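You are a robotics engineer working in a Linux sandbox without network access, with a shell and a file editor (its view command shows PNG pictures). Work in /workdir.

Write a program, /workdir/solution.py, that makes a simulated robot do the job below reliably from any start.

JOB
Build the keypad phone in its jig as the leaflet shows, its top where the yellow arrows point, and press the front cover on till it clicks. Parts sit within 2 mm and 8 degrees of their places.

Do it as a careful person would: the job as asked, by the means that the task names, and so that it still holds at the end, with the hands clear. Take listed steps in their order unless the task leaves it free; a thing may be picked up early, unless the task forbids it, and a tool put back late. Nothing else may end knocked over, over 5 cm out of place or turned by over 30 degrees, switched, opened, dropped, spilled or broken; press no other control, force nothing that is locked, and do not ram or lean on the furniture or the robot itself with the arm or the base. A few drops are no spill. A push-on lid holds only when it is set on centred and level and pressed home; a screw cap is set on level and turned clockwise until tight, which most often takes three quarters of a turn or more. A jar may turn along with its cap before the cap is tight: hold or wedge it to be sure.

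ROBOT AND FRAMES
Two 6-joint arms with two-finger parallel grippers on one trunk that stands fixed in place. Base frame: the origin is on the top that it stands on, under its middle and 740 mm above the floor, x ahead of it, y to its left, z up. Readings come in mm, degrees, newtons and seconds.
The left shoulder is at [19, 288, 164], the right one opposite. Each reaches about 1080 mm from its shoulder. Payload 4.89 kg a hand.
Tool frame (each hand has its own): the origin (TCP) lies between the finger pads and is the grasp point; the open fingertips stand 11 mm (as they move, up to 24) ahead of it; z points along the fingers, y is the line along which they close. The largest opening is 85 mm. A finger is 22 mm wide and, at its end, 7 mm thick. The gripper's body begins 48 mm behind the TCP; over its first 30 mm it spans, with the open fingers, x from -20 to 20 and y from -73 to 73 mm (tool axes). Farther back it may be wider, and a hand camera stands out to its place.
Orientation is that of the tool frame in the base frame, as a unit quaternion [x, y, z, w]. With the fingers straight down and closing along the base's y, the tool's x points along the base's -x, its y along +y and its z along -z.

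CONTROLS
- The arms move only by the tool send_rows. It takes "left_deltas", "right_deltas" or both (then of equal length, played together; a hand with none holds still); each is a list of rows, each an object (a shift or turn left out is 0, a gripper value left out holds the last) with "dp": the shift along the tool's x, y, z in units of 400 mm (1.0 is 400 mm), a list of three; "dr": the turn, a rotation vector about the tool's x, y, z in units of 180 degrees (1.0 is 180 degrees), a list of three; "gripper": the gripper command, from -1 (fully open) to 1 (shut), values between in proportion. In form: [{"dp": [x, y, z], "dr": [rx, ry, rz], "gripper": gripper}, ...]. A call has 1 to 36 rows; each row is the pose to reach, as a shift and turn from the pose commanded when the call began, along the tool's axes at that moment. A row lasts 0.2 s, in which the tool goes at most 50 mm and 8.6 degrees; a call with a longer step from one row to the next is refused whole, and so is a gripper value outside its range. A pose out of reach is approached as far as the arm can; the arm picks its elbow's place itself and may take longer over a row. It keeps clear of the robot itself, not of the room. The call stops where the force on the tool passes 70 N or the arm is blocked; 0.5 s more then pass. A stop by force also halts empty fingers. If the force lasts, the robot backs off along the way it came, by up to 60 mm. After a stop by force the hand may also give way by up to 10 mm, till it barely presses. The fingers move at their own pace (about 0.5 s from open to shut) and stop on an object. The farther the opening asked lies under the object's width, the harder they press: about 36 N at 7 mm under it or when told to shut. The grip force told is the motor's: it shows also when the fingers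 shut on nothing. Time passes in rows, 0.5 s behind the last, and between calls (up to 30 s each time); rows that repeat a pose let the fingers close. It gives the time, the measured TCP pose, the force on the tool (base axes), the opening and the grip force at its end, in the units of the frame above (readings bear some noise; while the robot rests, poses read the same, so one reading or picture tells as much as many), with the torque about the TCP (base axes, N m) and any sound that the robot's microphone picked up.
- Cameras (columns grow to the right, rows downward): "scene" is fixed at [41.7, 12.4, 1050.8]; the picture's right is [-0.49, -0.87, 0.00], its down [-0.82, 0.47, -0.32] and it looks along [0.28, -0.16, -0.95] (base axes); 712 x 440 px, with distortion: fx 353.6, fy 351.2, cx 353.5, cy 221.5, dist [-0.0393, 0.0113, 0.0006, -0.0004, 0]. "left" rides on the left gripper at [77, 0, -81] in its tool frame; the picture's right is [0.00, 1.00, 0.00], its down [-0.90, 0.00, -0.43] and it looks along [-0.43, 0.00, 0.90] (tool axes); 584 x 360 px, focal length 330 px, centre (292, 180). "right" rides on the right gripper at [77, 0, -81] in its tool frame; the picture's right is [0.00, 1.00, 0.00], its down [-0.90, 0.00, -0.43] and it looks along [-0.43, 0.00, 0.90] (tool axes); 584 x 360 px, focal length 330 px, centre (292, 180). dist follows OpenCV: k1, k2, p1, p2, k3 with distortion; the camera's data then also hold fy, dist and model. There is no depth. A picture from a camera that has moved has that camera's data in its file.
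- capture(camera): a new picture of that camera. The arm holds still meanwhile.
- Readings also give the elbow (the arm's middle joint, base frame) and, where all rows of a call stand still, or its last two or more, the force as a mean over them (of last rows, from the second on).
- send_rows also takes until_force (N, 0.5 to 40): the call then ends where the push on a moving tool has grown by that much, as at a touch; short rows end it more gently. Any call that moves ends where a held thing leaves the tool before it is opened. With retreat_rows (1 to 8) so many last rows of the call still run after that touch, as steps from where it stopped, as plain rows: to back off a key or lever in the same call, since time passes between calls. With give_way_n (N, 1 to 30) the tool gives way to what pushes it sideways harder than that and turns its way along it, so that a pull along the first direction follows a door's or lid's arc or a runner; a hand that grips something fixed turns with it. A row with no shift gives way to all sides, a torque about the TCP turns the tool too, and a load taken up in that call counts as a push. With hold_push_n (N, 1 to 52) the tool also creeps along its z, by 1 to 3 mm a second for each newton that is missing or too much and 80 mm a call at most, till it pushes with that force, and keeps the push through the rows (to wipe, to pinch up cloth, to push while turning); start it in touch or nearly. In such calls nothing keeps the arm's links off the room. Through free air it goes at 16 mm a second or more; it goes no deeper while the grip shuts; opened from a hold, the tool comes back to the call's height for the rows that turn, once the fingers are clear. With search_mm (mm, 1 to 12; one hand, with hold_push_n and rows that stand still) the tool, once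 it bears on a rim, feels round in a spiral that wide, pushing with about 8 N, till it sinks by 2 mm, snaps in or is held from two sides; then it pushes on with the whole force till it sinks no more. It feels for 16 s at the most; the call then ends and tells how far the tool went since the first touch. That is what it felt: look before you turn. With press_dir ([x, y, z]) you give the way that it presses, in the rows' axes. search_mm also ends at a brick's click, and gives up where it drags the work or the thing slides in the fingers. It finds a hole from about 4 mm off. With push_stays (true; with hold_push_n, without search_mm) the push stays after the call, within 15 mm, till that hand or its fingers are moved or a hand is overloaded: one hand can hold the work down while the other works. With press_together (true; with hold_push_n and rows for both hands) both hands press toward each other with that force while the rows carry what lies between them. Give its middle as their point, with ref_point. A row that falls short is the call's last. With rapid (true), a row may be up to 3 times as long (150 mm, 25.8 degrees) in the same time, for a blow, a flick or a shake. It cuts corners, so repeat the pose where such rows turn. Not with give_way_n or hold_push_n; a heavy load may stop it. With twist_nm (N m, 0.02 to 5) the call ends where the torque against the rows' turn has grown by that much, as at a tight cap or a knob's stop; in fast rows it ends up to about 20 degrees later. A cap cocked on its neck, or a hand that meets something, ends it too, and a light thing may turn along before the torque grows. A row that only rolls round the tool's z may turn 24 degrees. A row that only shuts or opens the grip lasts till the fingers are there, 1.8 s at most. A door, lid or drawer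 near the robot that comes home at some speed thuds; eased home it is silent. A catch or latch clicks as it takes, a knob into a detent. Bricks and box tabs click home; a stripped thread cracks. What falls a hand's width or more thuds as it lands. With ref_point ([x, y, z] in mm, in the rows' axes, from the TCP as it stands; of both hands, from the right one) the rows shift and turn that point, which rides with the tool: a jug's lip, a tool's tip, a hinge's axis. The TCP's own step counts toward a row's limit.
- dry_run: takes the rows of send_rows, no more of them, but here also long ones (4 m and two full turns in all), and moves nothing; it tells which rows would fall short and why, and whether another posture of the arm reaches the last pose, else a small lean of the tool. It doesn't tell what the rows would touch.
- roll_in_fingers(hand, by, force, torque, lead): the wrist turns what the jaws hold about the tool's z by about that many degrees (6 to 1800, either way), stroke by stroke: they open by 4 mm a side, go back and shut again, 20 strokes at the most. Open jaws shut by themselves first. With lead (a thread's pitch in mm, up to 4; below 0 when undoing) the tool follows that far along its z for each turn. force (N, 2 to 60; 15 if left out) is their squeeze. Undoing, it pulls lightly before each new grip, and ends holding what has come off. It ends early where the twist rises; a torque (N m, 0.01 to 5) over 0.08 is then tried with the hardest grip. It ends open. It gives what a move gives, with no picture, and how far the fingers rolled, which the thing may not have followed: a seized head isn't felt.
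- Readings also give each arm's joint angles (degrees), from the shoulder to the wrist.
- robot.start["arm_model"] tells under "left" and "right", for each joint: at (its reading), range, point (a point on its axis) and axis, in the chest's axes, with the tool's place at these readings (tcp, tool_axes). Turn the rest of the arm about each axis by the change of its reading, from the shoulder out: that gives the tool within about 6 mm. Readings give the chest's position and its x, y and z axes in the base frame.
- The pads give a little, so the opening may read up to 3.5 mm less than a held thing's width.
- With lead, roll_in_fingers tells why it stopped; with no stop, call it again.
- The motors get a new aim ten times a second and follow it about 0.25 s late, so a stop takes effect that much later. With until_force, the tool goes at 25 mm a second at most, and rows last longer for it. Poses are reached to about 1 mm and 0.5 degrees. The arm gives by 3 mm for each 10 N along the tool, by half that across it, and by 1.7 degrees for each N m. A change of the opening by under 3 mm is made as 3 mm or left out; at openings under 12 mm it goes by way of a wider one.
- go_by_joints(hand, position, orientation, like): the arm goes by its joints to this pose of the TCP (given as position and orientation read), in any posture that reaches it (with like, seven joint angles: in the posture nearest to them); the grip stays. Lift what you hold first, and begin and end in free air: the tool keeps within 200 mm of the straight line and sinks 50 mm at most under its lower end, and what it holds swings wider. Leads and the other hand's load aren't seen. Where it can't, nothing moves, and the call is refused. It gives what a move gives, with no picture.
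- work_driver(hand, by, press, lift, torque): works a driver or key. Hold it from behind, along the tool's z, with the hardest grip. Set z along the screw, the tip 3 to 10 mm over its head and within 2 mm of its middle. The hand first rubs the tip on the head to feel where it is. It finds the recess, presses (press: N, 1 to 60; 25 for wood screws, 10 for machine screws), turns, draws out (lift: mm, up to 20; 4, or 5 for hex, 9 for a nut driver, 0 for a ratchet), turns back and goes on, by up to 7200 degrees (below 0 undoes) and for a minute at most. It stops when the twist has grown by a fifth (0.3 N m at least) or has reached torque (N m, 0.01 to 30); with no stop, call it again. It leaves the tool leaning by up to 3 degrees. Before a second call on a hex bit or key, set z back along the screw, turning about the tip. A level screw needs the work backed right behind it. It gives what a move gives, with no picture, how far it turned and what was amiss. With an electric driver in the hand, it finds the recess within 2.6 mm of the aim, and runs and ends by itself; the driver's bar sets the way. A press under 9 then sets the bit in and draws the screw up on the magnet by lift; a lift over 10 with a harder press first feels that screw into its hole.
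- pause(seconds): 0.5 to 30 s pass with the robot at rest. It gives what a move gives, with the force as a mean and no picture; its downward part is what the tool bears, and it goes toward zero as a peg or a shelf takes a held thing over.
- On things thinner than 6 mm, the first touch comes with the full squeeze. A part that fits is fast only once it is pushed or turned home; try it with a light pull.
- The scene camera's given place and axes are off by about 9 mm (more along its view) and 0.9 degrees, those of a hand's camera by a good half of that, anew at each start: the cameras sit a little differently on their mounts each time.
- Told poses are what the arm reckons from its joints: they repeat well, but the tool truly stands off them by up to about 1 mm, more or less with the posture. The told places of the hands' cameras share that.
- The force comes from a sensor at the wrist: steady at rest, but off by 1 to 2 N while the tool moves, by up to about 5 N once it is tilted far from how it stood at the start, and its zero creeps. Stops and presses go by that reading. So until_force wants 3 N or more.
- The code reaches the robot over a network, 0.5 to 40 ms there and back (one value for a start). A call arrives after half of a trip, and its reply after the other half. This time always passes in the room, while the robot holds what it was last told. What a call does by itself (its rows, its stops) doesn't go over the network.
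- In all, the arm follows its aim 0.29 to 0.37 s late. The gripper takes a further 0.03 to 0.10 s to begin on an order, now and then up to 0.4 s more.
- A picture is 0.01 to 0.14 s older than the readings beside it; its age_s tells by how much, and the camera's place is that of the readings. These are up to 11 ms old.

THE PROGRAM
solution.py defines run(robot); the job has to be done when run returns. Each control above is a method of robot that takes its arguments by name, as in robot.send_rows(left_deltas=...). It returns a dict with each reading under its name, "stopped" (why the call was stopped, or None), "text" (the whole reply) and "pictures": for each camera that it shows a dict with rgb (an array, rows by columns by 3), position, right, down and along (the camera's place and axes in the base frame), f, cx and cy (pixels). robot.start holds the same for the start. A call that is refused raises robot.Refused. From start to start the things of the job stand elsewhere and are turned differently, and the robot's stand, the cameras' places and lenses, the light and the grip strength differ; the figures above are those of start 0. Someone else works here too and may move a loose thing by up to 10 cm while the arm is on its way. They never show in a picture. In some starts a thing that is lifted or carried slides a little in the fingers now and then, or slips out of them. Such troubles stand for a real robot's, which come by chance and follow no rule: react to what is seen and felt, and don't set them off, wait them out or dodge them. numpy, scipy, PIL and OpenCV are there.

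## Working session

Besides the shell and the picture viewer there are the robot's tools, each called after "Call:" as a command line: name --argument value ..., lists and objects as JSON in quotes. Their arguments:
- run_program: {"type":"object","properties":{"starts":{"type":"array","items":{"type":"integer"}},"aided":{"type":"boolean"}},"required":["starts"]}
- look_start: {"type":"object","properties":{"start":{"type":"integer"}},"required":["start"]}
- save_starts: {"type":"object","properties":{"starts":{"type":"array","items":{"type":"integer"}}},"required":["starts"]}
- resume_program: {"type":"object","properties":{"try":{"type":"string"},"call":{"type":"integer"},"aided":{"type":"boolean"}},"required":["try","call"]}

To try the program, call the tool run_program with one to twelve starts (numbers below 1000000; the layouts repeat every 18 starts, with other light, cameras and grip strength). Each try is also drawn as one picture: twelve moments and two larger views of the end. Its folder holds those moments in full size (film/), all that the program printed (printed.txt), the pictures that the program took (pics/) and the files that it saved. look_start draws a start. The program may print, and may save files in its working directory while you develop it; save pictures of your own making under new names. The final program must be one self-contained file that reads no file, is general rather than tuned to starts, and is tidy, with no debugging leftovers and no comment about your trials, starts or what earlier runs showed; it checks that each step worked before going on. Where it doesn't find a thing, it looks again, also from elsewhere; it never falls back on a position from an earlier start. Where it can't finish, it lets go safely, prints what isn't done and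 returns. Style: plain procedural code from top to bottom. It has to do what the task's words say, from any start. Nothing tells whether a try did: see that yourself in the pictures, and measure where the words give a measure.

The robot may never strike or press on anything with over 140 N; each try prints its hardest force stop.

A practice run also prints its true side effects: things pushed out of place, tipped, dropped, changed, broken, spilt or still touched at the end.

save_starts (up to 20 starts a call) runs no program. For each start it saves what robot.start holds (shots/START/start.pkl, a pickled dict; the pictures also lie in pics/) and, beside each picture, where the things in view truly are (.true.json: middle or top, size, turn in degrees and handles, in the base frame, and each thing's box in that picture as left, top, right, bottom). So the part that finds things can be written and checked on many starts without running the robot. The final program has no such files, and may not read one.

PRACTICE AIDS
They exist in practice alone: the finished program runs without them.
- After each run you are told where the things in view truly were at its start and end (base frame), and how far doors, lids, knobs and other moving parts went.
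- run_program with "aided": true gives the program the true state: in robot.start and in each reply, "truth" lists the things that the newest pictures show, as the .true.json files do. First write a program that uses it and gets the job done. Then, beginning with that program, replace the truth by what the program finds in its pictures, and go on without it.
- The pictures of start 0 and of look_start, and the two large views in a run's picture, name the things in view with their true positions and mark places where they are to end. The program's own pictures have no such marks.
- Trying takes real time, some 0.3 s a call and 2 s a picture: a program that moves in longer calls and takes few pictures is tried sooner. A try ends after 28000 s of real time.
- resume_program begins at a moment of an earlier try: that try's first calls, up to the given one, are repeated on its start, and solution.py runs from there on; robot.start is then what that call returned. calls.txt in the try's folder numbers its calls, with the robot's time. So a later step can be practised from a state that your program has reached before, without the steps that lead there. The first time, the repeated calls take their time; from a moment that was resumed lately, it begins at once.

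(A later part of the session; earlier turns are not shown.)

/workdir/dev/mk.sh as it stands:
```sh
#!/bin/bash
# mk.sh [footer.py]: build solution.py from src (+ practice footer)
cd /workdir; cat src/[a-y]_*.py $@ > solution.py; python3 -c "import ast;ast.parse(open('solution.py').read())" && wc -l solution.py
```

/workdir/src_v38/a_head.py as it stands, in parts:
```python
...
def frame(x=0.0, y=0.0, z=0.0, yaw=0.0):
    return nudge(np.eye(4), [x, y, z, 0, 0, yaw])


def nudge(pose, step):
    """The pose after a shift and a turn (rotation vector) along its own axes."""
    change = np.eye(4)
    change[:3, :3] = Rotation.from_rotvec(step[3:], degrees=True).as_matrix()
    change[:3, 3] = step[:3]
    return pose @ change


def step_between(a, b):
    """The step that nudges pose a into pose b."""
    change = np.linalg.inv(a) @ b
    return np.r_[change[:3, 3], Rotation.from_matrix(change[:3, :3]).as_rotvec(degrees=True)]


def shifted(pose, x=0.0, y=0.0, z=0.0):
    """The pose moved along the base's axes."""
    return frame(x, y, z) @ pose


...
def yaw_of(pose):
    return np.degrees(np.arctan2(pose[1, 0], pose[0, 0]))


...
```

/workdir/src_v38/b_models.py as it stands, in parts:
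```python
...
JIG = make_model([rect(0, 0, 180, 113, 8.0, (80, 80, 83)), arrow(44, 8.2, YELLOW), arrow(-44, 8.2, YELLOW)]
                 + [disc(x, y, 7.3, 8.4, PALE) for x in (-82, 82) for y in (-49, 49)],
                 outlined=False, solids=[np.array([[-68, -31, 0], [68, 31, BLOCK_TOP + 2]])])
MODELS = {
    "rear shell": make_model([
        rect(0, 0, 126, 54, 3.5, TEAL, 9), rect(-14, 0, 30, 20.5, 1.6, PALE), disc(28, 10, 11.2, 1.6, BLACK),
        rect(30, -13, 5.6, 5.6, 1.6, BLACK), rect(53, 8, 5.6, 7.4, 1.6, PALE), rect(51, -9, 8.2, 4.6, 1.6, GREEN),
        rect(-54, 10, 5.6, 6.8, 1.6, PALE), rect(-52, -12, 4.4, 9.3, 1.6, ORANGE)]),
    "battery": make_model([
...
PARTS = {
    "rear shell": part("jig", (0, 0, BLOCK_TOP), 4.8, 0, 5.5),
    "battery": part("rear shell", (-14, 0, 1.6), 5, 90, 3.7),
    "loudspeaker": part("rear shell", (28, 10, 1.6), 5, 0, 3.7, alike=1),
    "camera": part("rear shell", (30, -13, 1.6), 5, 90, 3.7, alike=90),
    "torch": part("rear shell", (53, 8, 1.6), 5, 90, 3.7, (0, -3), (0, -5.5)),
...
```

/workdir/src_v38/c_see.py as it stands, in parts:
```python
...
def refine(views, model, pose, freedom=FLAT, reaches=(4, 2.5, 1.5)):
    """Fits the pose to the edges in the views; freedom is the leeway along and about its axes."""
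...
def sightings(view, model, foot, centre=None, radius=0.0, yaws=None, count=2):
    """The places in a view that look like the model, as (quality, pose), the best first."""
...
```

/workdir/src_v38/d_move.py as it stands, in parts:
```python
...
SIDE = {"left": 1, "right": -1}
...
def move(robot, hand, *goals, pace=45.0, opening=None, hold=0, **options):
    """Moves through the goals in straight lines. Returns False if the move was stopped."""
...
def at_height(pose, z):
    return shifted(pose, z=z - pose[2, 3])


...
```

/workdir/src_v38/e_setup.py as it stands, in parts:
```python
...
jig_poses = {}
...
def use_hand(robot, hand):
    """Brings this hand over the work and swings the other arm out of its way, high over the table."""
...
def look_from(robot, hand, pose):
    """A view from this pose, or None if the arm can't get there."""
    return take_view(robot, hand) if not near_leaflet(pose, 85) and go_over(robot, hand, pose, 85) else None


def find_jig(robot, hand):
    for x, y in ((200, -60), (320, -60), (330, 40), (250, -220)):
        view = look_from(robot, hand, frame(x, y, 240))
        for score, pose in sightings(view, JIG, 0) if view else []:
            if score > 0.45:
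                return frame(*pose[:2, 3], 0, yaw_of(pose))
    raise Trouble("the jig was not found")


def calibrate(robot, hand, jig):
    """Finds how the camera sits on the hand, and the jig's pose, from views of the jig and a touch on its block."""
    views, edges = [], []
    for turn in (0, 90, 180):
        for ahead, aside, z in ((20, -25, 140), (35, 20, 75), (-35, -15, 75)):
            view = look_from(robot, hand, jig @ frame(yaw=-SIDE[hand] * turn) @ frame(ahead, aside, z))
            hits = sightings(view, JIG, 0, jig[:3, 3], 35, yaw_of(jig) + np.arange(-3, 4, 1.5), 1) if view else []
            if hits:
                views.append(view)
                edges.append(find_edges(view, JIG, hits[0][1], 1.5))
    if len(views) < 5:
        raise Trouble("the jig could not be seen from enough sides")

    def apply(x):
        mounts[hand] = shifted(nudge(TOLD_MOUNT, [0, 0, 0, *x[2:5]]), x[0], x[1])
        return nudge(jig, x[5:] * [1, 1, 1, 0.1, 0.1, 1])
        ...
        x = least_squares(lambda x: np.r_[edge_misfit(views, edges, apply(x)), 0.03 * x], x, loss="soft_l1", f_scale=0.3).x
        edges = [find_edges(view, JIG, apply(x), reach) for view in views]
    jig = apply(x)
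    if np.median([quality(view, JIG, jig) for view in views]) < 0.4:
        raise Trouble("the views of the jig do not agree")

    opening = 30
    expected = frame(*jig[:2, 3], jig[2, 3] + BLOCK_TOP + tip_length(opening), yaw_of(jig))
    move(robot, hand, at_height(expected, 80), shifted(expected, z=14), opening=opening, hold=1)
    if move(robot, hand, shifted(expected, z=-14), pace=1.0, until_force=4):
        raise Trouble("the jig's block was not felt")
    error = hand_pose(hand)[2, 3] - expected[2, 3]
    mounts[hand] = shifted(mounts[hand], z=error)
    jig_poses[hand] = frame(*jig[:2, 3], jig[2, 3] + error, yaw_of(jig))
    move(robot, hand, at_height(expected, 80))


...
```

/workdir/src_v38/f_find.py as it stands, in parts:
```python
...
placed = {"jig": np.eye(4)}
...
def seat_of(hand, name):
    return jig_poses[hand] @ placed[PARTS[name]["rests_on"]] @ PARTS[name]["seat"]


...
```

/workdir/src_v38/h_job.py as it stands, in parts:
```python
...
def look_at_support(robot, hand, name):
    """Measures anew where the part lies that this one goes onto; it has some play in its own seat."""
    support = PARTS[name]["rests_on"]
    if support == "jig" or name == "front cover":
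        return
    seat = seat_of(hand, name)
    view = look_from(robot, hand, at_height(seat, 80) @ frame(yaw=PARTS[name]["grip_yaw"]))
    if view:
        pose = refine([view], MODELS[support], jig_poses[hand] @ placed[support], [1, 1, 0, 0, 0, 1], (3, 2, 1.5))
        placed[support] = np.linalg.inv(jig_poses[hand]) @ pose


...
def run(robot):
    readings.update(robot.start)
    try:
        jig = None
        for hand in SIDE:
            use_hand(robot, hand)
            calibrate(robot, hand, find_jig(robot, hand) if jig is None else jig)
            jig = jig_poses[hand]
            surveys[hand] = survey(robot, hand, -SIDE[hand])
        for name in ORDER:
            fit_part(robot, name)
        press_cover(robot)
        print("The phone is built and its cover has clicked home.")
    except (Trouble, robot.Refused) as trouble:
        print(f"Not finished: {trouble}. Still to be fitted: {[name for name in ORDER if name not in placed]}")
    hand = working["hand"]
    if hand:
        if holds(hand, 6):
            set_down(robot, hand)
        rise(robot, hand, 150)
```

```bash
cd /workdir; python3 - <<'E'
def sub(p,a,b):
    s=open(p).read(); assert s.count(a)==1,(p,a); open(p,'w').write(s.replace(a,b))
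sub('src/e_setup.py','''def find_jig(robot, hand):
    for x, y''','''def find_jig(robot, hand):
    """The jig's rough pose, as this hand's camera sees it from high up."""
    for x, y''')
sub('src/e_setup.py','return frame(*pose[:2, 3], 0, yaw_of(pose))','return frame(*pose[:3, 3], yaw_of(pose))')
sub('src/e_setup.py','''def calibrate(robot, hand, jig):
    """Finds how the camera sits on the hand, and the jig's pose, from views of the jig and a touch on its block."""
    views, edges = [], []
''','''def calibrate(robot, hand):
    """Finds how the camera sits on the hand, and the jig's pose, from views of the jig and a touch on its block."""
    jig, views, edges = find_jig(robot, hand), [], []
    yaws = yaw_of(jig) + np.arange(-4.5, 5, 1.5)
''')
sub('src/e_setup.py','''            view = look_from(robot, hand, jig @ frame(yaw=-SIDE[hand] * turn) @ frame(ahead, aside, z))
            hits = sightings(view, JIG, 0, jig[:3, 3], 35, yaw_of(jig) + np.arange(-3, 4, 1.5), 1) if view else []
''','''            view = look_from(robot, hand, at_height(jig @ frame(yaw=-SIDE[hand] * turn) @ frame(ahead, aside), z))
            hits = sightings(view, JIG, jig[2, 3], jig[:3, 3], 45, yaws, 1) if view else []
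''')
sub('src/e_setup.py','''    move(robot, hand, at_height(expected, 80), shifted(expected, z=14), opening=opening, hold=1)
    if move(robot, hand, shifted(expected, z=-14), pace=1.0, until_force=4):''','''    move(robot, hand, at_height(expected, 80), shifted(expected, z=30), opening=opening, hold=1)
    if move(robot, hand, shifted(expected, z=-30), pace=1.0, until_force=4):''')
sub('src/h_job.py','''        jig = None
        for hand in SIDE:
            use_hand(robot, hand)
            calibrate(robot, hand, find_jig(robot, hand) if jig is None else jig)
            jig = jig_poses[hand]
''','''        for hand in SIDE:
            use_hand(robot, hand)
            calibrate(robot, hand)
''')
sub('src/h_job.py','''    seat = seat_of(hand, name)
    view = look_from(robot, hand, at_height(seat, 80) @ frame(yaw=PARTS[name]["grip_yaw"]))
    if view:
        pose = refine([view], MODELS[support], jig_poses[hand] @ placed[support], [1, 1, 0, 0, 0, 1], (3, 2, 1.5))
        placed[support] = np.linalg.inv(jig_poses[hand]) @ pose
''','''    view = look_from(robot, hand, at_height(seat_of(hand, name), 80) @ frame(yaw=PARTS[name]["grip_yaw"]))
    if view:
        middle, play = frame(z=placed[support][2, 3]), 0.7 if support == "rear shell" else 1.4
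        pose = refine([view], MODELS[support], jig_poses[hand] @ middle, [1, 1, 0, 0, 0, 1], (3, 2, 1.5))
        placed[support] = nudge(middle, step_between(jig_poses[hand] @ middle, pose).clip(-play, play))
''')
E
awk '/----------- main board/,/----------- display/' runs/039_start61/log.txt | cut -c1-170 | grep -v 'best_fit\|refine:\|reach_for\|lower err' | head -50; for s in 59 60 61; do awk '/----------- charging/,/----------- motor/' runs/039_start$s/log.txt | cut -c1-190 | head -6; done
```

```text
[497] ----------- main board
[500 v100] look_at_support <0.44 0.57 22.00 | 0.1 t0.0>  TRUE [222.0, 172.0, 14.0] 25 t0 z[13.0, 16.0]
[506 v101] examine main board guess <221.57 171.96 11.99 | 25.1 t0.0> -> <221.30 171.76 12.39 | 25.1 t0.0>  TRUE [222.0, 172.0, 14.0] 25 t0 z[13.0, 16.0]
[511 v103] feel_top main board 0.32 F [-0.3, -0.4, 0.6] TRUE [222.0, 172.0, 14.0] 25 t0 z[13.0, 16.0] 
[519 v104] straddle 0 over -0.3 
[521 v104] grasp True 48.8 
[521 v103] pick <-0.01 0.00 -19.00 | 0.0 t0.2> opening 48.8 f 20.8  TRUE [221.0, 173.0, 15.0] 25 t0 z[13.0, 16.0]
      ! call 525 {'stopped': 'stopped in row 28 (right hand): the held thing left the tool; the commanded'} ([270.  -49.   64.9]) [[-0.7, -0.5, -1.0]]
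[531 v105] examine main board guess <269.95 -48.98 28.80 | 27.3 t0.0> -> <270.41 -46.04 29.60 | 45.2 t6.4>  TRUE [271.0, -46.0, 32.0] 46 t6 z[24.0, 40.0]
[536 v107] feel_top main board 0.57 F [-0.1, -0.2, 0.9] TRUE [271.0, -46.0, 32.0] 46 t7 z[24.0, 40.0] 
[557 v108] straddle 35 over 0.1 
      ! call 559 {'stopped': 'stopped in row 2 (right hand): the held thing left the tool; the commanded '} ([294.2 -18.8  48.3]) [[-1.4, 0.4, 1.8]]
[561 v108] grasp False 47.6 
[561 v107] pick None opening 47.6 f 0.1  TRUE [278.0, -60.0, 32.0] 58 t4 z[28.0, 37.0]
[567 v108] examine main board guess <270.41 -46.04 29.60 | 45.2 t6.4> -> <277.94 -59.86 30.17 | 58.5 t3.9>  TRUE [278.0, -60.0, 32.0] 58 t4 z[28.0, 37.0]
[572 v110] feel_top main board 0.49 F [0.1, -0.1, 0.9] TRUE [278.0, -60.0, 32.0] 58 t4 z[28.0, 37.0] 
[587 v111] straddle 35 over 1.9 
[591 v111] grasp False 48.4 
[591 v110] pick None opening 48.4 f 0.0  TRUE [277.0, -59.0, 32.0] 59 t4 z[28.0, 37.0]
[606 v111] drag turn 0 F [1.5, 0.7, 1.9] <257.90 -34.90 53.80 | 58.9 t0.3> TRUE [269.0, -49.0, 30.0] 77 t1 z[28.0, 33.0] 
[612 v111] examine main board guess <277.94 -59.86 30.17 | 58.5 t3.9> -> <275.92 -59.15 27.86 | 56.8 t0.0>  TRUE [276.0, -59.0, 31.0] 57 t1 z[28.0, 33.0]
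[617 v113] feel_top main board 1.15 F [-0.4, 0.3, 0.5] TRUE [276.0, -59.0, 31.0] 57 t1 z[29.0, 33.0] 
[626 v114] straddle -35 over 1.0 
[630 v114] grasp False 48.8 
[630 v113] pick None opening 48.8 f 0.0  TRUE [277.0, -60.0, 31.0] 57 t1 z[28.0, 33.0]
[636 v114] examine main board guess <275.92 -59.15 27.86 | 56.8 t0.0> -> <277.19 -59.93 28.37 | 56.9 t0.0>  TRUE [277.0, -60.0, 31.0] 57 t1 z[28.0, 33.0]
[641 v116] feel_top main board 0.93 F [-0.5, -0.6, 0.4] TRUE [277.0, -60.0, 31.0] 57 t0 z[29.0, 32.0] 
[655 v117] straddle 20 over 0.6 
[659 v117] grasp False 48.0 
[659 v116] pick None opening 48.0 f 0.1  TRUE [277.0, -60.0, 31.0] 57 t1 z[28.0, 33.0]
[674 v117] drag turn 136 F [-1.5, -0.3, 1.5] <313.30 -63.40 52.50 | 57.4 t0.2> TRUE [277.0, -60.0, 31.0] 57 t1 z[28.0, 33.0] 
[680 v117] examine main board guess <277.19 -59.93 28.37 | 56.9 t0.0> -> <275.47 -57.52 28.73 | 60.5 t0.0>  TRUE [276.0, -57.0, 31.0] 61 t1 z[29.0, 32.0]
[685 v119] feel_top main board 0.08 F [-0.5, -0.3, 0.3] TRUE [276.0, -57.0, 30.0] 61 t1 z[29.0, 32.0] 
[696 v120] straddle -20 over 1.1 
[700 v120] grasp False 48.8 
[700 v119] pick None opening 48.8 f 0.1  TRUE [277.0, -58.0, 30.0] 60 t1 z[29.0, 32.0]
[706 v120] examine main board guess <275.47 -57.52 28.73 | 60.5 t0.0> -> <276.26 -57.97 28.85 | 60.2 t0.0>  TRUE [277.0, -58.0, 30.0] 60 t1 z[29.0, 32.0]
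[711 v122] feel_top main board -0.04 F [-0.3, -0.2, 0.8] TRUE [277.0, -58.0, 31.0] 60 t1 z[28.0, 33.0] 
[731 v123] straddle -45 over -0.5 
[733 v123] grasp True 48.8 
[733 v122] pick <45.01 0.00 -19.37 | 0.0 t0.2> opening 48.8 f 21.1  TRUE [276.0, -57.0, 31.0] 60 t0 z[29.0, 32.0]
[740 v124] set_down <179.10 153.50 43.70 | 23.8 t0.4> 
[746 v124] examine main board guess <220.40 171.64 13.00 | 23.8 t0.0> -> <220.71 172.36 12.78 | 23.7 t0.0>  TRUE [221.0, 173.0, 14.0] 24 t0 z[13.0, 16.0]
[751 v126] feel_top main board 0.12 F [-0.3, -0.8, 0.3] TRUE [221.0, 173.0, 14.0] 24 t0 z[13.0, 16.0] 
[762 v127] straddle 0 over 0.1 
[764 v127] grasp True 48.8 
[764 v126] pick <-0.47 0.00 -19.40 | 0.0 t0.2> opening 48.8 f 21.1  TRUE [221.0, 173.0, 14.0] 24 t0 z[13.0, 16.0]
[769 v129] has_slid False (0.00, 0.93) opening 48.8 at <270.44 -49.07 45.50 | -1.0 t0.2> TRUE [271.0, -49.0, 47.0] -1 t0 z[45.0, 48.0] 
[787 v129] feel_top main board 0.41 F [-0.6, -1.1, 0.5] TRUE [273.0, -49.0, 31.0] 0 t0 z[29.0, 32.0] 
[788 v129] press_home main board True 
[368] ----------- charging socket
[371 v77] look_at_support <-0.83 0.61 22.00 | 0.1 t0.0> 
[379 v78] examine charging socket guess <304.60 173.16 13.00 | -173.3 t0.0> -> None  TRUE [295.0, 272.0, 16.0] 6 t0 z[13.0, 18.0]
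[385 v82] best_fit (0.86, <293.94 272.56 12.68 | 6.8 t0.0>) 
[385 v80] examine charging socket guess <293.96 272.31 13.00 | 6.2 t0.0> -> <293.94 272.56 12.68 | 6.8 t0.0>  TRUE [295.0, 272.0, 16.0] 6 t0 z[13.0, 18.0]
[387 v82] reach_for (90, 0) 
[428] ----------- charging socket
[431 v85] look_at_support <0.60 -0.09 22.00 | 0.2 t0.0>  TRUE [282.0, 159.0, 16.0] 3 t0 z[13.0, 18.0]
[439 v86] examine charging socket guess <287.72 58.63 13.00 | -172.6 t0.0> -> None  TRUE [282.0, 159.0, 16.0] 3 t0 z[13.0, 18.0]
[445 v90] best_fit (0.93, <281.16 158.96 12.72 | 3.2 t0.0>) 
[445 v88] examine charging socket guess <281.34 158.37 13.00 | 2.6 t0.0> -> <281.16 158.96 12.72 | 3.2 t0.0>  TRUE [282.0, 159.0, 16.0] 3 t0 z[13.0, 18.0]
[447 v90] reach_for (90, 0) 
[395] ----------- charging socket
[398 v81] look_at_support <-0.14 0.42 22.00 | 0.1 t0.0> 
[405 v82] examine charging socket guess <317.63 178.11 13.00 | 29.4 t0.0> -> None 
[412 v86] best_fit (0.93, <279.14 271.43 11.90 | 25.8 t0.0>) 
[412 v84] examine charging socket guess <280.03 270.66 13.00 | 28.0 t0.0> -> <279.14 271.43 11.90 | 25.8 t0.0>  TRUE [280.0, 271.0, 16.0] 25 t0 z[13.0, 18.0]
[414 v86] reach_for (90, 0) 
```

```bash
cd /workdir; dev/mk.sh dev/dbg.py
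```

```text
1350 solution.py
```

Call:
run_program --starts '[57,56,64,65,66,67,68,69,70,71]' --aided true

```text
start 57: the program ran to its end; ended at 1211 s after 1018 calls; force stops 0; side effects: none; picture: runs/040_start57/film.png
truly, at the start (base frame, mm): rear shell middle [210.0, 144.0, 19.0], turned -98.0 degrees; flat battery middle [203.0, 317.0, 16.0], turned -98.0 degrees; round loudspeaker middle [270.0, 333.0, 16.0], turned -98.0 degrees; main board middle [221.0, 224.0, 14.0], turned -98.0 degrees; display middle [185.0, -203.0, 15.0], turned -97.0 degrees; call key strip middle [177.0, -265.0, 16.0], turned -97.0 degrees; number keypad middle [259.0, -212.0, 16.0], turned -97.0 degrees; front cover middle [295.0, -112.0, 10.0], turned 79.0 degrees; leaflet middle [585.0, -29.0, 133.0], turned -99.0 degrees; parts board middle [241.0, -192.0, 7.0], turned -97.0 degrees
truly, at the end (base frame, mm): rear shell middle [322.0, 0.0, 28.0], turned -90.0 degrees; main board middle [321.0, 1.0, 31.0], turned -90.0 degrees; display middle [344.0, 1.0, 32.0], turned -90.0 degrees; call key strip middle [311.0, 1.0, 34.0], turned -90.0 degrees; number keypad middle [283.0, 1.0, 34.0], turned -90.0 degrees; front cover middle [322.0, 0.0, 31.0], turned -90.0 degrees; parts board middle [241.0, -192.0, 7.0], turned -97.0 degrees; leaflet middle [585.0, -29.0, 133.0], turned -99.0 degrees; parts board middle [247.0, 230.0, 7.0], turned -98.0 degrees
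The phone is built and its cover has clicked home.

start 56: the program ran to its end; ended at 957 s after 772 calls; force stops 0; side effects: none; picture: runs/040_start56/film.png
truly, at the start (base frame, mm): rear shell middle [256.0, 26.0, 19.0], turned -88.0 degrees; flat battery middle [221.0, 195.0, 16.0], turned -88.0 degrees; round loudspeaker middle [285.0, 222.0, 16.0], turned -88.0 degrees; main board middle [253.0, 106.0, 14.0], turned -88.0 degrees; display middle [233.0, -340.0, 15.0], turned -83.0 degrees; number keypad middle [308.0, -330.0, 16.0], turned -83.0 degrees; front cover middle [261.0, -233.0, 10.0], turned 85.0 degrees; leaflet middle [567.0, -58.0, 133.0], turned -96.0 degrees; parts board middle [278.0, 116.0, 7.0], turned -88.0 degrees
truly, at the end (base frame, mm): rear shell middle [322.0, -100.0, 28.0], turned -90.0 degrees; main board middle [323.0, -101.0, 31.0], turned -90.0 degrees; display middle [346.0, -100.0, 32.0], turned -90.0 degrees; call key strip middle [312.0, -100.0, 34.0], turned -90.0 degrees; number keypad middle [284.0, -100.0, 34.0], turned -90.0 degrees; front cover middle [322.0, -100.0, 31.0], turned -90.0 degrees; leaflet middle [567.0, -58.0, 133.0], turned -96.0 degrees; parts board middle [278.0, 116.0, 7.0], turned -88.0 degrees; parts board middle [285.0, -315.0, 7.0], turned -83.0 degrees
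The phone is built and its cover has clicked home.

start 64: the program ran to its end; ended at 1018 s after 839 calls; force stops 0; side effects: none; picture: runs/040_start64/film.png
truly, at the start (base frame, mm): rear shell middle [280.0, 118.0, 19.0], turned -95.0 degrees; flat battery middle [264.0, 290.0, 16.0], turned -95.0 degrees; round loudspeaker middle [331.0, 309.0, 16.0], turned -95.0 degrees; main board middle [287.0, 197.0, 14.0], turned -95.0 degrees; display middle [203.0, -255.0, 15.0], turned -90.0 degrees; call key strip middle [203.0, -317.0, 16.0], turned -90.0 degrees; number keypad middle [278.0, -255.0, 16.0], turned -90.0 degrees; front cover middle [326.0, -123.0, 9.0], turned 98.0 degrees; leaflet middle [576.0, 14.0, 133.0], turned -96.0 degrees; parts board middle [258.0, -237.0, 7.0], turned -90.0 degrees
truly, at the end (base frame, mm): rear shell middle [322.0, -1.0, 28.0], turned -90.0 degrees; main board middle [321.0, -1.0, 31.0], turned -90.0 degrees; display middle [344.0, 0.0, 32.0], turned -89.0 degrees; call key strip middle [310.0, 0.0, 34.0], turned -90.0 degrees; number keypad middle [283.0, -1.0, 34.0], turned -89.0 degrees; front cover middle [322.0, -1.0, 31.0], turned -90.0 degrees; parts board middle [313.0, 205.0, 7.0], turned -95.0 degrees; leaflet middle [576.0, 14.0, 133.0], turned -96.0 degrees; parts board middle [258.0, -237.0, 7.0], turned -90.0 degrees
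The phone is built and its cover has clicked home.

start 65: the program ran to its end; ended at 1775 s after 1518 calls; force stops 0; side effects: none; picture: runs/040_start65/film.png
truly, at the start (base frame, mm): rear shell middle [262.0, 169.0, 19.0], turned -87.0 degrees; flat battery middle [222.0, 337.0, 16.0], turned -87.0 degrees; round loudspeaker middle [286.0, 366.0, 16.0], turned -87.0 degrees; torch lamp middle [354.0, 219.0, 16.0], turned -87.0 degrees; headphone socket middle [351.0, 269.0, 16.0], turned -87.0 degrees; main board middle [257.0, 249.0, 14.0], turned -87.0 degrees; display middle [275.0, -267.0, 15.0], turned -88.0 degrees; earpiece middle [352.0, -327.0, 15.0], turned -88.0 degrees; call key strip middle [277.0, -329.0, 16.0], turned -88.0 degrees; number keypad middle [350.0, -265.0, 16.0], turned -88.0 degrees; front cover middle [377.0, -167.0, 10.0], turned 118.0 degrees; leaflet middle [592.0, -65.0, 133.0], turned -80.0 degrees; parts board middle [329.0, -247.0, 7.0], turned -88.0 degrees
truly, at the end (base frame, mm): rear shell middle [322.0, 0.0, 28.0], turned -90.0 degrees; flat battery middle [308.0, 0.0, 26.0], turned -90.0 degrees; round loudspeaker middle [349.0, 11.0, 26.0], turned -99.0 degrees; square camera middle [351.0, -12.0, 26.0], turned -90.0 degrees; torch lamp middle [375.0, 9.0, 26.0], turned -90.0 degrees; headphone socket middle [340.0, -3.0, 26.0], turned -163.0 degrees; main board middle [257.0, 249.0, 14.0], turned -87.0 degrees; display middle [275.0, -267.0, 15.0], turned -88.0 degrees; earpiece middle [352.0, -327.0, 15.0], turned -88.0 degrees; call key strip middle [277.0, -329.0, 16.0], turned -88.0 degrees; number keypad middle [350.0, -265.0, 16.0], turned -88.0 degrees; front cover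 middle [377.0, -167.0, 10.0], turned 118.0 degrees; leaflet middle [592.0, -65.0, 133.0], turned -80.0 degrees; parts board middle [329.0, -247.0, 7.0], turned -88.0 degrees; parts board middle [282.0, 260.0, 7.0], turned -87.0 degrees
Not finished: the headphone socket could not be seated. Still to be fitted: ['headphone socket', 'charging socket', 'motor', 'main board', 'display', 'earpiece', 'call key strip', 'keypad', 'front cover']

start 66: the program ran to its end; ended at 958 s after 790 calls; force stops 0; side effects: none; picture: runs/040_start66/film.png
truly, at the start (base frame, mm): rear shell middle [294.0, 75.0, 19.0], turned -96.0 degrees; flat battery middle [284.0, 247.0, 16.0], turned -96.0 degrees; round loudspeaker middle [351.0, 265.0, 16.0], turned -96.0 degrees; square camera middle [346.0, 220.0, 16.0], turned -96.0 degrees; torch lamp middle [394.0, 109.0, 16.0], turned -96.0 degrees; headphone socket middle [399.0, 159.0, 16.0], turned -96.0 degrees; charging socket middle [405.0, 208.0, 16.0], turned -96.0 degrees; vibration motor middle [411.0, 258.0, 16.0], turned -96.0 degrees; main board middle [303.0, 154.0, 14.0], turned -96.0 degrees; display middle [287.0, -381.0, 15.0], turned -74.0 degrees; earpiece middle [376.0, -419.0, 15.0], turned -74.0 degrees; call key strip middle [305.0, -440.0, 16.0], turned -74.0 degrees; number keypad middle [359.0, -359.0, 16.0], turned -74.0 degrees; front cover middle [298.0, -294.0, 10.0], turned -74.0 degrees; leaflet middle [613.0, -24.0, 133.0], turned -86.0 degrees; parts board middle [335.0, -348.0, 7.0], turned -74.0 degrees
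truly, at the end (base frame, mm): rear shell middle [322.0, -100.0, 28.0], turned -90.0 degrees; main board middle [322.0, -100.0, 30.0], turned -90.0 degrees; display middle [346.0, -100.0, 32.0], turned -90.0 degrees; call key strip middle [312.0, -100.0, 34.0], turned -90.0 degrees; number keypad middle [284.0, -100.0, 34.0], turned -90.0 degrees; front cover middle [322.0, -100.0, 31.0], turned -90.0 degrees; parts board middle [335.0, -348.0, 7.0], turned -74.0 degrees; parts board middle [329.0, 161.0, 7.0], turned -96.0 degrees; leaflet middle [613.0, -24.0, 133.0], turned -86.0 degrees
The phone is built and its cover has clicked home.

start 67: the program ran to its end; ended at 956 s after 785 calls; force stops 0; side effects: none; picture: runs/040_start67/film.png
truly, at the start (base frame, mm): rear shell middle [245.0, 34.0, 19.0], turned -64.0 degrees; flat battery middle [144.0, 174.0, 16.0], turned -64.0 degrees; round loudspeaker middle [192.0, 225.0, 16.0], turned -64.0 degrees; square camera middle [211.0, 184.0, 16.0], turned -64.0 degrees; torch lamp middle [311.0, 116.0, 16.0], turned -64.0 degrees; headphone socket middle [289.0, 161.0, 16.0], turned -64.0 degrees; vibration motor middle [246.0, 251.0, 16.0], turned -64.0 degrees; main board middle [210.0, 106.0, 14.0], turned -64.0 degrees; display middle [215.0, -354.0, 15.0], turned -80.0 degrees; earpiece middle [300.0, -401.0, 15.0], turned -80.0 degrees; call key strip middle [226.0, -415.0, 16.0], turned -80.0 degrees; number keypad middle [289.0, -340.0, 16.0], turned -80.0 degrees; front cover middle [302.0, -249.0, 10.0], turned 86.0 degrees; leaflet middle [576.0, -104.0, 133.0], turned -105.0 degrees; red sleeve middle [402.0, -790.0, 42.0], turned -90.0 degrees
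truly, at the end (base frame, mm): rear shell middle [322.0, -100.0, 28.0], turned -90.0 degrees; main board middle [322.0, -100.0, 31.0], turned -90.0 degrees; display middle [345.0, -100.0, 32.0], turned -90.0 degrees; call key strip middle [311.0, -100.0, 34.0], turned -90.0 degrees; number keypad middle [283.0, -100.0, 34.0], turned -90.0 degrees; front cover middle [322.0, -100.0, 31.0], turned -90.0 degrees; leaflet middle [576.0, -104.0, 133.0], turned -105.0 degrees; parts board middle [266.0, -326.0, 7.0], turned -80.0 degrees; parts board middle [229.0, 126.0, 7.0], turned -64.0 degrees
The phone is built and its cover has clicked home.

start 68: the program ran to its end; ended at 982 s after 840 calls; force stops 0; side effects: none; picture: runs/040_start68/film.png
truly, at the start (base frame, mm): rear shell middle [189.0, 68.0, 19.0], turned -104.0 degrees; flat battery middle [202.0, 241.0, 16.0], turned -104.0 degrees; round loudspeaker middle [271.0, 249.0, 16.0], turned -104.0 degrees; headphone socket middle [305.0, 137.0, 16.0], turned -104.0 degrees; main board middle [209.0, 146.0, 14.0], turned -104.0 degrees; display middle [221.0, -379.0, 15.0], turned -71.0 degrees; earpiece middle [312.0, -413.0, 15.0], turned -71.0 degrees; call key strip middle [241.0, -437.0, 16.0], turned -71.0 degrees; number keypad middle [292.0, -354.0, 16.0], turned -71.0 degrees; front cover middle [227.0, -292.0, 10.0], turned -71.0 degrees; leaflet middle [603.0, -146.0, 133.0], turned -84.0 degrees; parts board middle [267.0, -344.0, 7.0], turned -71.0 degrees
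truly, at the end (base frame, mm): rear shell middle [322.0, -101.0, 28.0], turned -90.0 degrees; main board middle [323.0, -100.0, 31.0], turned -90.0 degrees; display middle [346.0, -100.0, 32.0], turned -90.0 degrees; call key strip middle [312.0, -101.0, 34.0], turned -89.0 degrees; number keypad middle [284.0, -100.0, 34.0], turned -90.0 degrees; front cover middle [322.0, -101.0, 31.0], turned -90.0 degrees; leaflet middle [603.0, -146.0, 133.0], turned -84.0 degrees; parts board middle [267.0, -344.0, 7.0], turned -71.0 degrees; parts board middle [235.0, 149.0, 7.0], turned -104.0 degrees
The phone is built and its cover has clicked home.

start 69: the program ran to its end; ended at 1042 s after 872 calls; force stops 0; side effects: none; picture: runs/040_start69/film.png
truly, at the start (base frame, mm): rear shell middle [258.0, 105.0, 19.0], turned -83.0 degrees; flat battery middle [207.0, 270.0, 16.0], turned -83.0 degrees; round loudspeaker middle [269.0, 302.0, 16.0], turned -83.0 degrees; square camera middle [274.0, 258.0, 16.0], turned -83.0 degrees; headphone socket middle [341.0, 211.0, 16.0], turned -83.0 degrees; vibration motor middle [328.0, 310.0, 16.0], turned -83.0 degrees; main board middle [248.0, 184.0, 14.0], turned -83.0 degrees; display middle [231.0, -304.0, 15.0], turned -66.0 degrees; call key strip middle [256.0, -361.0, 16.0], turned -66.0 degrees; number keypad middle [299.0, -273.0, 16.0], turned -66.0 degrees; front cover middle [229.0, -217.0, 10.0], turned -66.0 degrees; leaflet middle [539.0, 68.0, 133.0], turned -88.0 degrees; parts board middle [272.0, 197.0, 7.0], turned -83.0 degrees
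truly, at the end (base frame, mm): rear shell middle [322.0, -50.0, 28.0], turned -90.0 degrees; main board middle [322.0, -50.0, 31.0], turned -90.0 degrees; display middle [345.0, -50.0, 32.0], turned -90.0 degrees; call key strip middle [312.0, -50.0, 34.0], turned -90.0 degrees; number keypad middle [284.0, -50.0, 34.0], turned -90.0 degrees; front cover middle [322.0, -50.0, 31.0], turned -90.0 degrees; leaflet middle [539.0, 68.0, 133.0], turned -88.0 degrees; parts board middle [273.0, -265.0, 7.0], turned -66.0 degrees; parts board middle [272.0, 197.0, 7.0], turned -83.0 degrees
The phone is built and its cover has clicked home.

start 70: the program ran to its end; ended at 1078 s after 983 calls; force stops 0; side effects: none; picture: runs/040_start70/film.png
truly, at the start (base frame, mm): rear shell middle [266.0, 57.0, 19.0], turned -91.0 degrees; flat battery middle [239.0, 228.0, 16.0], turned -91.0 degrees; round loudspeaker middle [304.0, 252.0, 16.0], turned -91.0 degrees; square camera middle [303.0, 207.0, 16.0], turned -91.0 degrees; torch lamp middle [361.0, 101.0, 16.0], turned -91.0 degrees; headphone socket middle [362.0, 151.0, 16.0], turned -91.0 degrees; charging socket middle [363.0, 201.0, 16.0], turned -91.0 degrees; vibration motor middle [364.0, 251.0, 16.0], turned -91.0 degrees; main board middle [267.0, 137.0, 14.0], turned -91.0 degrees; display middle [198.0, -315.0, 15.0], turned -98.0 degrees; call key strip middle [189.0, -376.0, 16.0], turned -98.0 degrees; number keypad middle [272.0, -326.0, 16.0], turned -98.0 degrees; front cover middle [245.0, -241.0, 10.0], turned -98.0 degrees; leaflet middle [581.0, 8.0, 133.0], turned -80.0 degrees; parts board middle [255.0, -305.0, 7.0], turned -98.0 degrees; parts board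 middle [292.0, 147.0, 7.0], turned -91.0 degrees
truly, at the end (base frame, mm): rear shell middle [322.0, -100.0, 28.0], turned -90.0 degrees; main board middle [322.0, -100.0, 31.0], turned -90.0 degrees; display middle [345.0, -100.0, 32.0], turned -90.0 degrees; earpiece middle [365.0, -146.0, 10.0], turned 125.0 degrees; call key strip middle [189.0, -376.0, 16.0], turned -98.0 degrees; number keypad middle [272.0, -326.0, 16.0], turned -98.0 degrees; front cover middle [245.0, -241.0, 10.0], turned -98.0 degrees; parts board middle [255.0, -305.0, 7.0], turned -98.0 degrees; parts board middle [292.0, 147.0, 7.0], turned -91.0 degrees
Not finished: the earpiece was not found. Still to be fitted: ['earpiece', 'call key strip', 'keypad', 'front cover']

start 71: the program ran to its end; ended at 1117 s after 907 calls; force stops 0; side effects: none; picture: runs/040_start71/film.png
truly, at the start (base frame, mm): rear shell middle [238.0, 150.0, 19.0], turned -115.0 degrees; flat battery middle [283.0, 317.0, 16.0], turned -115.0 degrees; round loudspeaker middle [352.0, 312.0, 16.0], turned -115.0 degrees; main board middle [272.0, 223.0, 14.0], turned -115.0 degrees; display middle [156.0, -216.0, 15.0], turned -103.0 degrees; call key strip middle [142.0, -277.0, 16.0], turned -103.0 degrees; number keypad middle [229.0, -233.0, 16.0], turned -103.0 degrees; front cover middle [293.0, -117.0, 10.0], turned 91.0 degrees; leaflet middle [579.0, 28.0, 133.0], turned -90.0 degrees
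truly, at the end (base frame, mm): rear shell middle [322.0, 0.0, 28.0], turned -90.0 degrees; main board middle [322.0, 0.0, 31.0], turned -90.0 degrees; display middle [345.0, 0.0, 32.0], turned -90.0 degrees; call key strip middle [312.0, 0.0, 34.0], turned -90.0 degrees; number keypad middle [283.0, 0.0, 34.0], turned -90.0 degrees; front cover middle [322.0, 0.0, 31.0], turned -90.0 degrees; leaflet middle [579.0, 28.0, 133.0], turned -90.0 degrees; parts board middle [299.0, 221.0, 7.0], turned -115.0 degrees; parts board middle [213.0, -211.0, 7.0], turned -103.0 degrees
The phone is built and its cover has clicked home.
```

```bash
cd /workdir; python3 dev/st.py 'runs/040*' 1;  grep -h calibrate runs/040*/log.txt | cut -c1-100
```

```text
040_start56 OK | front cover: G c1.45 c1.45 c1.35 DROP c0.35
040_start57 OK | battery: G aside G | loudspeaker: G DROP unseen around G NOPICK G aside G h1.17 h1.57 h-0.03 | front cover: G DROP unseen around G DROP unseen around G c1.25 c1.45 DROP c0.05
040_start64 OK | rear shell: G DROP unseen around G | charging socket: G h1.67 h-0.23 | front cover: G c1.35 c1.35 c1.25 DROP c0.25
040_start65 FAIL Not finished: the headphone socket could not be seated. Still to be | headphone socket: G DROP G NOPICK G NOPICK DRAG G DROP NOPICK G NOPICK DRAG G NOPICK G NOPICK DRAG G NOPICK G NOPICK DRAG G NOPICK G NOPICK DRAG G NOPICK G NOPICK DRAG G NOPICK G NOPICK DRAG G NOPICK G NOPICK DRAG G NOPICK G NOPICK DRAG G NOPICK G NOPICK DRAG G NOPICK G NOPICK DRAG G NOPICK G NOPICK DRAG G NOPICK G NOPICK DRAG G NOPICK G NOPICK DRAG G NOPICK
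040_start66 OK | earpiece: G h1.27 h0.57 h-0.53 | call key strip: G h-0.11 | front cover: G c1.25 c1.65 c1.55 DROP c0.45
040_start67 OK | front cover: G c1.25 c1.25 DROP c1.35 DROP c0.05
040_start68 OK | call key strip: G15) aside G | front cover: G c1.45 c1.25 c1.45 DROP c0.05
040_start69 OK | keypad: G DROP unseen unseen around unseen survey G aside G | front cover: G c1.45 c1.55 c1.65 DROP c0.15
040_start70 FAIL Not finished: the earpiece was not found. Still to be fitted: ['ear | charging socket: G aside G | earpiece: G DROP unseen unseen unseen unseen around unseen unseen unseen survey unseen unseen unseen unseen unseen unseen survey unseen unseen unseen unseen unseen unseen unseen unseen unseen around unseen unseen unseen unseen unseen unseen around unseen unseen unseen around
040_start71 OK | display: G DROP unseen around G aside G | call key strip: G aside G DROP unseen around G | front cover: G c1.35 c1.45 DROP c0.45
rear shell        pickz +0.04/0.21 q0.82 seatz +0.00 [-0.6 +0.2] slide 0.00 ncc 0.94 err mean [ 0.1   0.01 -0.13  0.  ] max [0.39 0.54 0.4  0.27]
battery           pickz +0.20/0.28 q0.75 seatz +0.07 [-0.4 +0.3] slide 0.00 ncc 0.96 err mean [ 0.07  0.35  0.19 -0.2 ] max [0.68 0.78 0.54 0.68]
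loudspeaker       pickz +0.01/0.34 q0.82 seatz -0.08 [-0.3 +1.2] slide 0.25 ncc 0.99 err mean [ 0.2   0.02 -0.02 -0.  ] max [0.68 1.01 0.35 0.37]
camera            pickz -0.07/0.23 q0.71 seatz -0.13 [-0.2 +0.1] slide 0.00 ncc 0.94 err mean [-0.05  0.05  0.26  0.74] max [0.96 0.54 0.53 2.51]
torch             pickz -0.27/0.37 q0.50 seatz -0.13 [-0.3 +0.2] slide 0.00 ncc 0.87 err mean [-0.08  0.13  0.26 -0.11] max [0.96 0.94 0.77 0.95]
headphone socket  pickz -0.27/0.57 q0.61 seatz -0.23 [-0.3 -0.0] slide 0.25 ncc 0.83 err mean [-1.16 -0.15  0.37 -0.4 ] max [1.53 0.38 1.1  1.12]
charging socket   pickz +0.13/0.75 q0.65 seatz -0.03 [-0.2 +1.7] slide 1.25 ncc 0.92 err mean [ 0.23 -0.15  0.32  0.79] max [1.03 0.54 0.77 1.78]
motor             pickz -0.05/0.57 q0.68 seatz -0.23 [-0.4 +0.1] slide 1.25 ncc 0.90 err mean [ 0.11  0.37 -0.01 -0.11] max [0.72 0.79 0.5  0.85]
main board        pickz -0.07/0.21 q0.71 seatz -0.09 [-0.5 +0.2] slide 0.00 ncc 0.92 err mean [ 0.09 -0.17 -0.21  0.12] max [0.8  0.73 0.53 0.35]
display           pickz +0.18/0.23 q0.68 seatz +0.00 [-0.2 +0.2] slide 0.00 ncc 0.90 err mean [ 0.05 -0.09  0.06  0.06] max [0.6  0.69 0.43 0.35]
earpiece          pickz +0.24/0.21 q0.75 seatz -0.03 [-0.6 +1.3] slide 0.00 ncc 0.99 err mean [ 0.36 -0.06 -0.03  0.05] max [0.75 0.78 0.47 0.58]
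call key strip    pickz +0.63/0.54 q0.62 seatz -0.01 [-0.2 +0.1] slide 0.00 ncc 0.92 err mean [ 0.32 -0.19 -0.12  0.09] max [1.34 0.44 0.87 0.66]
keypad            pickz -0.03/0.26 q0.65 seatz -0.06 [-0.3 +0.2] slide 0.75 ncc 0.91 err mean [-0.1   0.19  0.23  0.13] max [0.36 0.42 0.75 0.45]
front cover       pickz +0.17/0.26 q0.40 seatz +1.35 [+1.2 +1.4] slide 1.75 ncc 0.70 err mean [ 0.55 -0.33  1.14 -0.02] max [1.34 0.76 1.44 0.33]
[39 v0] calibrate ('left', '<321.95 -100.00 -0.20 | -0.0 t0.0>', array([ 3.39, -0.34, -6.38])) 
[94 v15] calibrate ('right', '<322.17 -100.08 -0.20 | -0.0 t0.0>', array([ 1.49,  0.2 , -1.12])) 
[39 v0] calibrate ('left', '<322.47 0.42 -0.00 | -0.0 t0.0>', array([  4.21,  -7.69, -16.55])) 
[96 v16] calibrate ('right', '<322.10 -0.05 -0.00 | -0.0 t0.0>', array([  8.96,  -2.64, -10.88])) 
[38 v0] calibrate ('left', '<321.35 -0.09 -0.40 | -0.1 t0.0>', array([ 7.21, -0.97,  0.21])) 
[94 v16] calibrate ('right', '<321.74 -0.05 -0.30 | 0.1 t0.0>', array([ 5.75, -5.01, -3.67])) 
[38 v0] calibrate ('left', '<322.05 -0.15 0.10 | 0.1 t0.0>', array([1.82, 1.06, 0.15])) 
[95 v16] calibrate ('right', '<322.14 -0.27 -0.20 | 0.1 t0.0>', array([ 5.4 ,  4.38, -9.8 ])) 
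[38 v0] calibrate ('left', '<321.89 -100.21 -0.30 | 0.0 t0.0>', array([ 4.66, -3.41,  5.51])) 
[93 v15] calibrate ('right', '<322.32 -100.35 0.20 | 0.0 t0.0>', array([-1.43, -1.49,  4.24])) 
[38 v0] calibrate ('left', '<322.14 -100.24 0.20 | -0.0 t0.0>', array([-1.43,  2.5 , 11.01])) 
[93 v15] calibrate ('right', '<322.09 -100.15 0.10 | -0.1 t0.0>', array([ 0.92, -2.24, -0.81])) 
[39 v0] calibrate ('left', '<322.14 -99.98 -0.10 | -0.0 t0.0>', array([-1.11, -2.49, -3.93])) 
[94 v15] calibrate ('right', '<321.94 -100.07 -0.20 | 0.0 t0.0>', array([-2.83, -3.96, 10.94])) 
[38 v0] calibrate ('left', '<322.86 -50.24 -0.00 | -0.1 t0.0>', array([1.95, 6.44, 1.75])) 
[94 v16] calibrate ('right', '<322.26 -50.10 -0.00 | -0.0 t0.0>', array([0.01, 0.67, 5.76])) 
[38 v0] calibrate ('left', '<322.35 -100.55 0.50 | 0.1 t0.0>', array([ 6.2 ,  1.29, -1.8 ])) 
[93 v15] calibrate ('right', '<321.98 -101.01 -0.50 | -0.1 t0.0>', array([-6.16,  0.43,  2.65])) 
[38 v0] calibrate ('left', '<321.46 -0.20 -0.40 | -0.1 t0.0>', array([-2.12,  0.17,  0.6 ])) 
[94 v16] calibrate ('right', '<322.20 -0.24 0.10 | -0.0 t0.0>', array([-4.73,  4.68,  3.6 ])) 
```

```bash
cd /workdir; awk '/----------- headphone/,0' runs/040_start65/log.txt | cut -c1-190 | grep -v 'best_fit\|refine:\|reach_for' | head -44; grep -h 'examine headphone' runs/040*/log.txt | grep 'z\[2' | grep -v 'None' | cut -c1-170 | awk 'NR<3||NR>30'
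```

```text
[346] ----------- headphone socket
[349 v71] look_at_support <0.39 0.20 22.00 | -0.0 t0.0>  TRUE [351.0, 269.0, 16.0] 3 t0 z[13.0, 18.0]
[355 v72] examine headphone socket guess <351.62 268.83 13.00 | 2.0 t0.0> -> <351.44 268.91 12.48 | 2.5 t0.0>  TRUE [351.0, 269.0, 16.0] 3 t0 z[13.0, 18.0]
[360 v74] feel_top headphone socket 0.38 F [0.3, 0.4, 1.0] TRUE [351.0, 269.0, 16.0] 3 t0 z[13.0, 18.0] 
[366 v75] lower err [ 0.43  0.05 -0.26] yaw -0.21 F [0.1, 0.0, 0.7] 
[366 v75] straddle 0 over -0.3 
[368 v75] grasp True 14.0 
[368 v74] pick <2.01 0.00 -25.53 | -90.0 t0.1> opening 14.0 f 16.2  TRUE [352.0, 269.0, 16.0] 3 t0 z[13.0, 19.0]
      ! call 371 {'stopped': 'stopped in row 14 (right hand): the held thing left the tool; the commanded'} ([369.8  -9.8  64.2]) [[0.1, 0.1, 0.2]]
[377 v76] examine headphone socket guess <369.92 -7.79 23.40 | -1.5 t0.0> -> <367.97 -2.78 25.54 | -19.0 t19.8>  TRUE [367.0, -2.0, 28.0] -22 t14 z[24.0, 32.0]
[382 v78] feel_top headphone socket 0.01 F [-1.1, 0.5, 2.0] TRUE [367.0, -2.0, 28.0] -23 t14 z[23.0, 32.0] 
[387 v79] lower err [-0.52  0.89  7.13] yaw -0.21 F [-1.2, 0.6, 1.8] 
[390 v79] lower err [-1.35 -0.06  7.23] yaw 0.28 F [-0.7, 0.5, 1.3] 
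[394 v79] lower err [0.01 0.64 6.14] yaw 0.11 F [-1.0, 1.0, 1.8] 
[394 v79] straddle None over 6.6 
[394 v78] pick None opening 18.9 f 0.0  TRUE [367.0, -3.0, 28.0] -22 t14 z[23.0, 32.0]
[400 v79] examine headphone socket guess <367.97 -2.78 25.54 | -19.0 t19.8> -> <361.89 -0.30 23.41 | -16.7 t0.0>  TRUE [362.0, -1.0, 27.0] -21 t9 z[24.0, 31.0]
[405 v81] feel_top headphone socket 1.85 F [0.0, 0.1, 1.1] TRUE [362.0, -1.0, 27.0] -21 t9 z[23.0, 31.0] 
[414 v82] lower err [0.29 0.25 2.67] yaw -0.16 F [0.2, -0.4, 0.9] 
[423 v82] lower err [0.37 0.39 2.77] yaw 0.06 F [-0.2, -0.2, 1.1] 
[429 v82] lower err [-0.28 -0.39  2.57] yaw 0.06 F [0.0, -0.3, 1.2] 
[431 v82] straddle None over 2.6 
[431 v81] pick None opening 9.7 f 0.1  TRUE [363.0, -1.0, 27.0] -20 t9 z[23.0, 31.0]
[439 v82] drag turn 0 F [1.2, -0.3, 2.6] <350.50 -0.10 57.20 | 157.7 t0.2> TRUE [345.0, 2.0, 32.0] -21 t8 z[28.0, 35.0] 
[445 v82] examine headphone socket guess <361.89 -0.30 23.41 | -16.7 t0.0> -> <341.35 -1.88 25.79 | -8.9 t0.0>  TRUE [342.0, -1.0, 29.0] -21 t36 z[24.0, 34.0]
[450 v84] feel_top headphone socket 0.08 F [0.2, 0.0, 1.2] TRUE [342.0, -2.0, 27.0] -28 t20 z[23.0, 31.0] 
[457 v85] lower err [ 0.31 -0.14  1.04] yaw -0.17 F [-1.4, -1.4, 8.7] 
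[459 v85] straddle 0 over 1.1 
      ! call 461 {'stopped': 'stopped in row 1 (right hand): the held thing left the tool; the commanded '} ([341.7  -5.4  54.9]) [[-0.2, 0.1, 1.2]]
[463 v85] grasp False 12.7 
[463 v84] pick None opening 12.7 f 0.0  TRUE [341.0, -2.0, 28.0] -62 t15 z[24.0, 32.0]
[469 v85] examine headphone socket guess <341.35 -1.88 25.79 | -8.9 t0.0> -> <340.53 -2.04 25.23 | -57.4 t0.0>  TRUE [341.0, -2.0, 28.0] -62 t15 z[24.0, 32.0]
[474 v87] feel_top headphone socket 0.14 F [0.3, 0.6, 1.2] TRUE [341.0, -2.0, 28.0] -62 t1 z[25.0, 31.0] 
[481 v88] lower err [0.37 0.46 2.47] yaw -0.05 F [-0.1, 0.1, 1.0] 
[488 v88] lower err [-0.    0.14  2.77] yaw 0.21 F [0.0, 0.4, 1.2] 
[494 v88] lower err [0.14 0.39 2.77] yaw -0.15 F [0.1, 0.3, 1.3] 
[496 v88] straddle None over 2.8 
[496 v87] pick None opening 9.2 f 0.1  TRUE [341.0, -3.0, 27.0] -61 t16 z[23.0, 31.0]
[504 v88] drag turn 136 F [-1.3, 1.6, 2.7] <348.90 -10.00 54.40 | 125.0 t0.3> TRUE [342.0, -4.0, 28.0] -64 t6 z[24.0, 31.0] 
[510 v88] examine headphone socket guess <340.53 -2.04 25.23 | -57.4 t0.0> -> <341.02 -3.81 24.61 | -61.6 t0.0>  TRUE [341.0, -3.0, 27.0] -65 t16 z[24.0, 31.0]
[515 v90] feel_top headphone socket 0.76 F [0.1, 0.6, 1.3] TRUE [341.0, -3.0, 27.0] -65 t16 z[23.0, 31.0] 
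[522 v91] lower err [0.1  0.15 1.44] yaw 0.07 F [0.2, 0.6, 0.7] 
[538 v91] lower err [0.24 0.03 1.84] yaw 0.40 F [-0.2, 0.2, 1.1] 
[545 v91] lower err [-0.04  0.06  1.74] yaw -0.07 F [-0.3, -0.2, 1.2] 
[379 v76] examine headphone socket guess <373.81 -109.76 23.40 | -0.0 t0.0> -> <372.46 -110.03 24.07 | -0.8 t0.0>  TRUE [373.0, -110.0, 26.0] 0 t0 z[24.0, 29.0]
[539 v100] examine headphone socket guess <373.58 -8.64 23.60 | 0.0 t0.0> -> <372.21 -8.82 23.82 | 0.7 t0.0>  TRUE [372.0, -9.0, 26.0] 1 t0 z[24.0, 29.0]
[1441 v157] examine headphone socket guess <341.21 -3.72 23.92 | -73.6 t0.0> -> <341.28 -3.82 24.19 | -73.1 t0.0>  TRUE [341.0, -4.0, 26.0] -73 t0 z[24.0, 29.0]
[1483 v160] examine headphone socket guess <341.28 -3.82 24.19 | -73.1 t0.0> -> <339.76 -3.12 23.70 | -73.7 t0.0>  TRUE [340.0, -3.0, 26.0] -73 t0 z[24.0, 29.0]
[1517 v163] examine headphone socket guess <339.76 -3.12 23.70 | -73.7 t0.0> -> <339.86 -2.80 23.52 | -73.8 t0.0>  TRUE [340.0, -3.0, 26.0] -73 t0 z[24.0, 29.0]
[378 v76] examine headphone socket guess <373.81 -108.80 23.80 | 0.1 t0.0> -> <372.73 -109.08 24.89 | 0.0 t0.0>  TRUE [372.0, -108.0, 26.0] 0 t0 z[24.0, 29.0]
[395 v76] examine headphone socket guess <373.56 -108.64 23.70 | -0.0 t0.0> -> <373.02 -108.85 23.54 | -1.1 t0.0>  TRUE [373.0, -109.0, 26.0] 0 t0 z[24.0, 29.0]
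[372 v76] examine headphone socket guess <373.52 -109.65 23.40 | -0.0 t0.0> -> <372.04 -109.66 24.04 | -1.1 t0.0>  TRUE [372.0, -109.0, 26.0] 0 t0 z[24.0, 29.0]
[376 v77] examine headphone socket guess <373.93 -58.73 23.60 | 0.1 t0.0> -> <372.93 -58.81 23.58 | 0.4 t0.0>  TRUE [373.0, -59.0, 26.0] 0 t0 z[24.0, 29.0]
[384 v76] examine headphone socket guess <373.52 -109.63 23.10 | -0.1 t0.0> -> <372.43 -109.84 23.76 | -0.4 t0.0>  TRUE [373.0, -109.0, 26.0] 1 t0 z[24.0, 29.0]
[384 v77] examine headphone socket guess <373.64 -8.84 23.70 | 0.0 t0.0> -> <372.10 -9.22 23.90 | -0.7 t0.0>  TRUE [372.0, -9.0, 26.0] 1 t0 z[24.0, 29.0]
```

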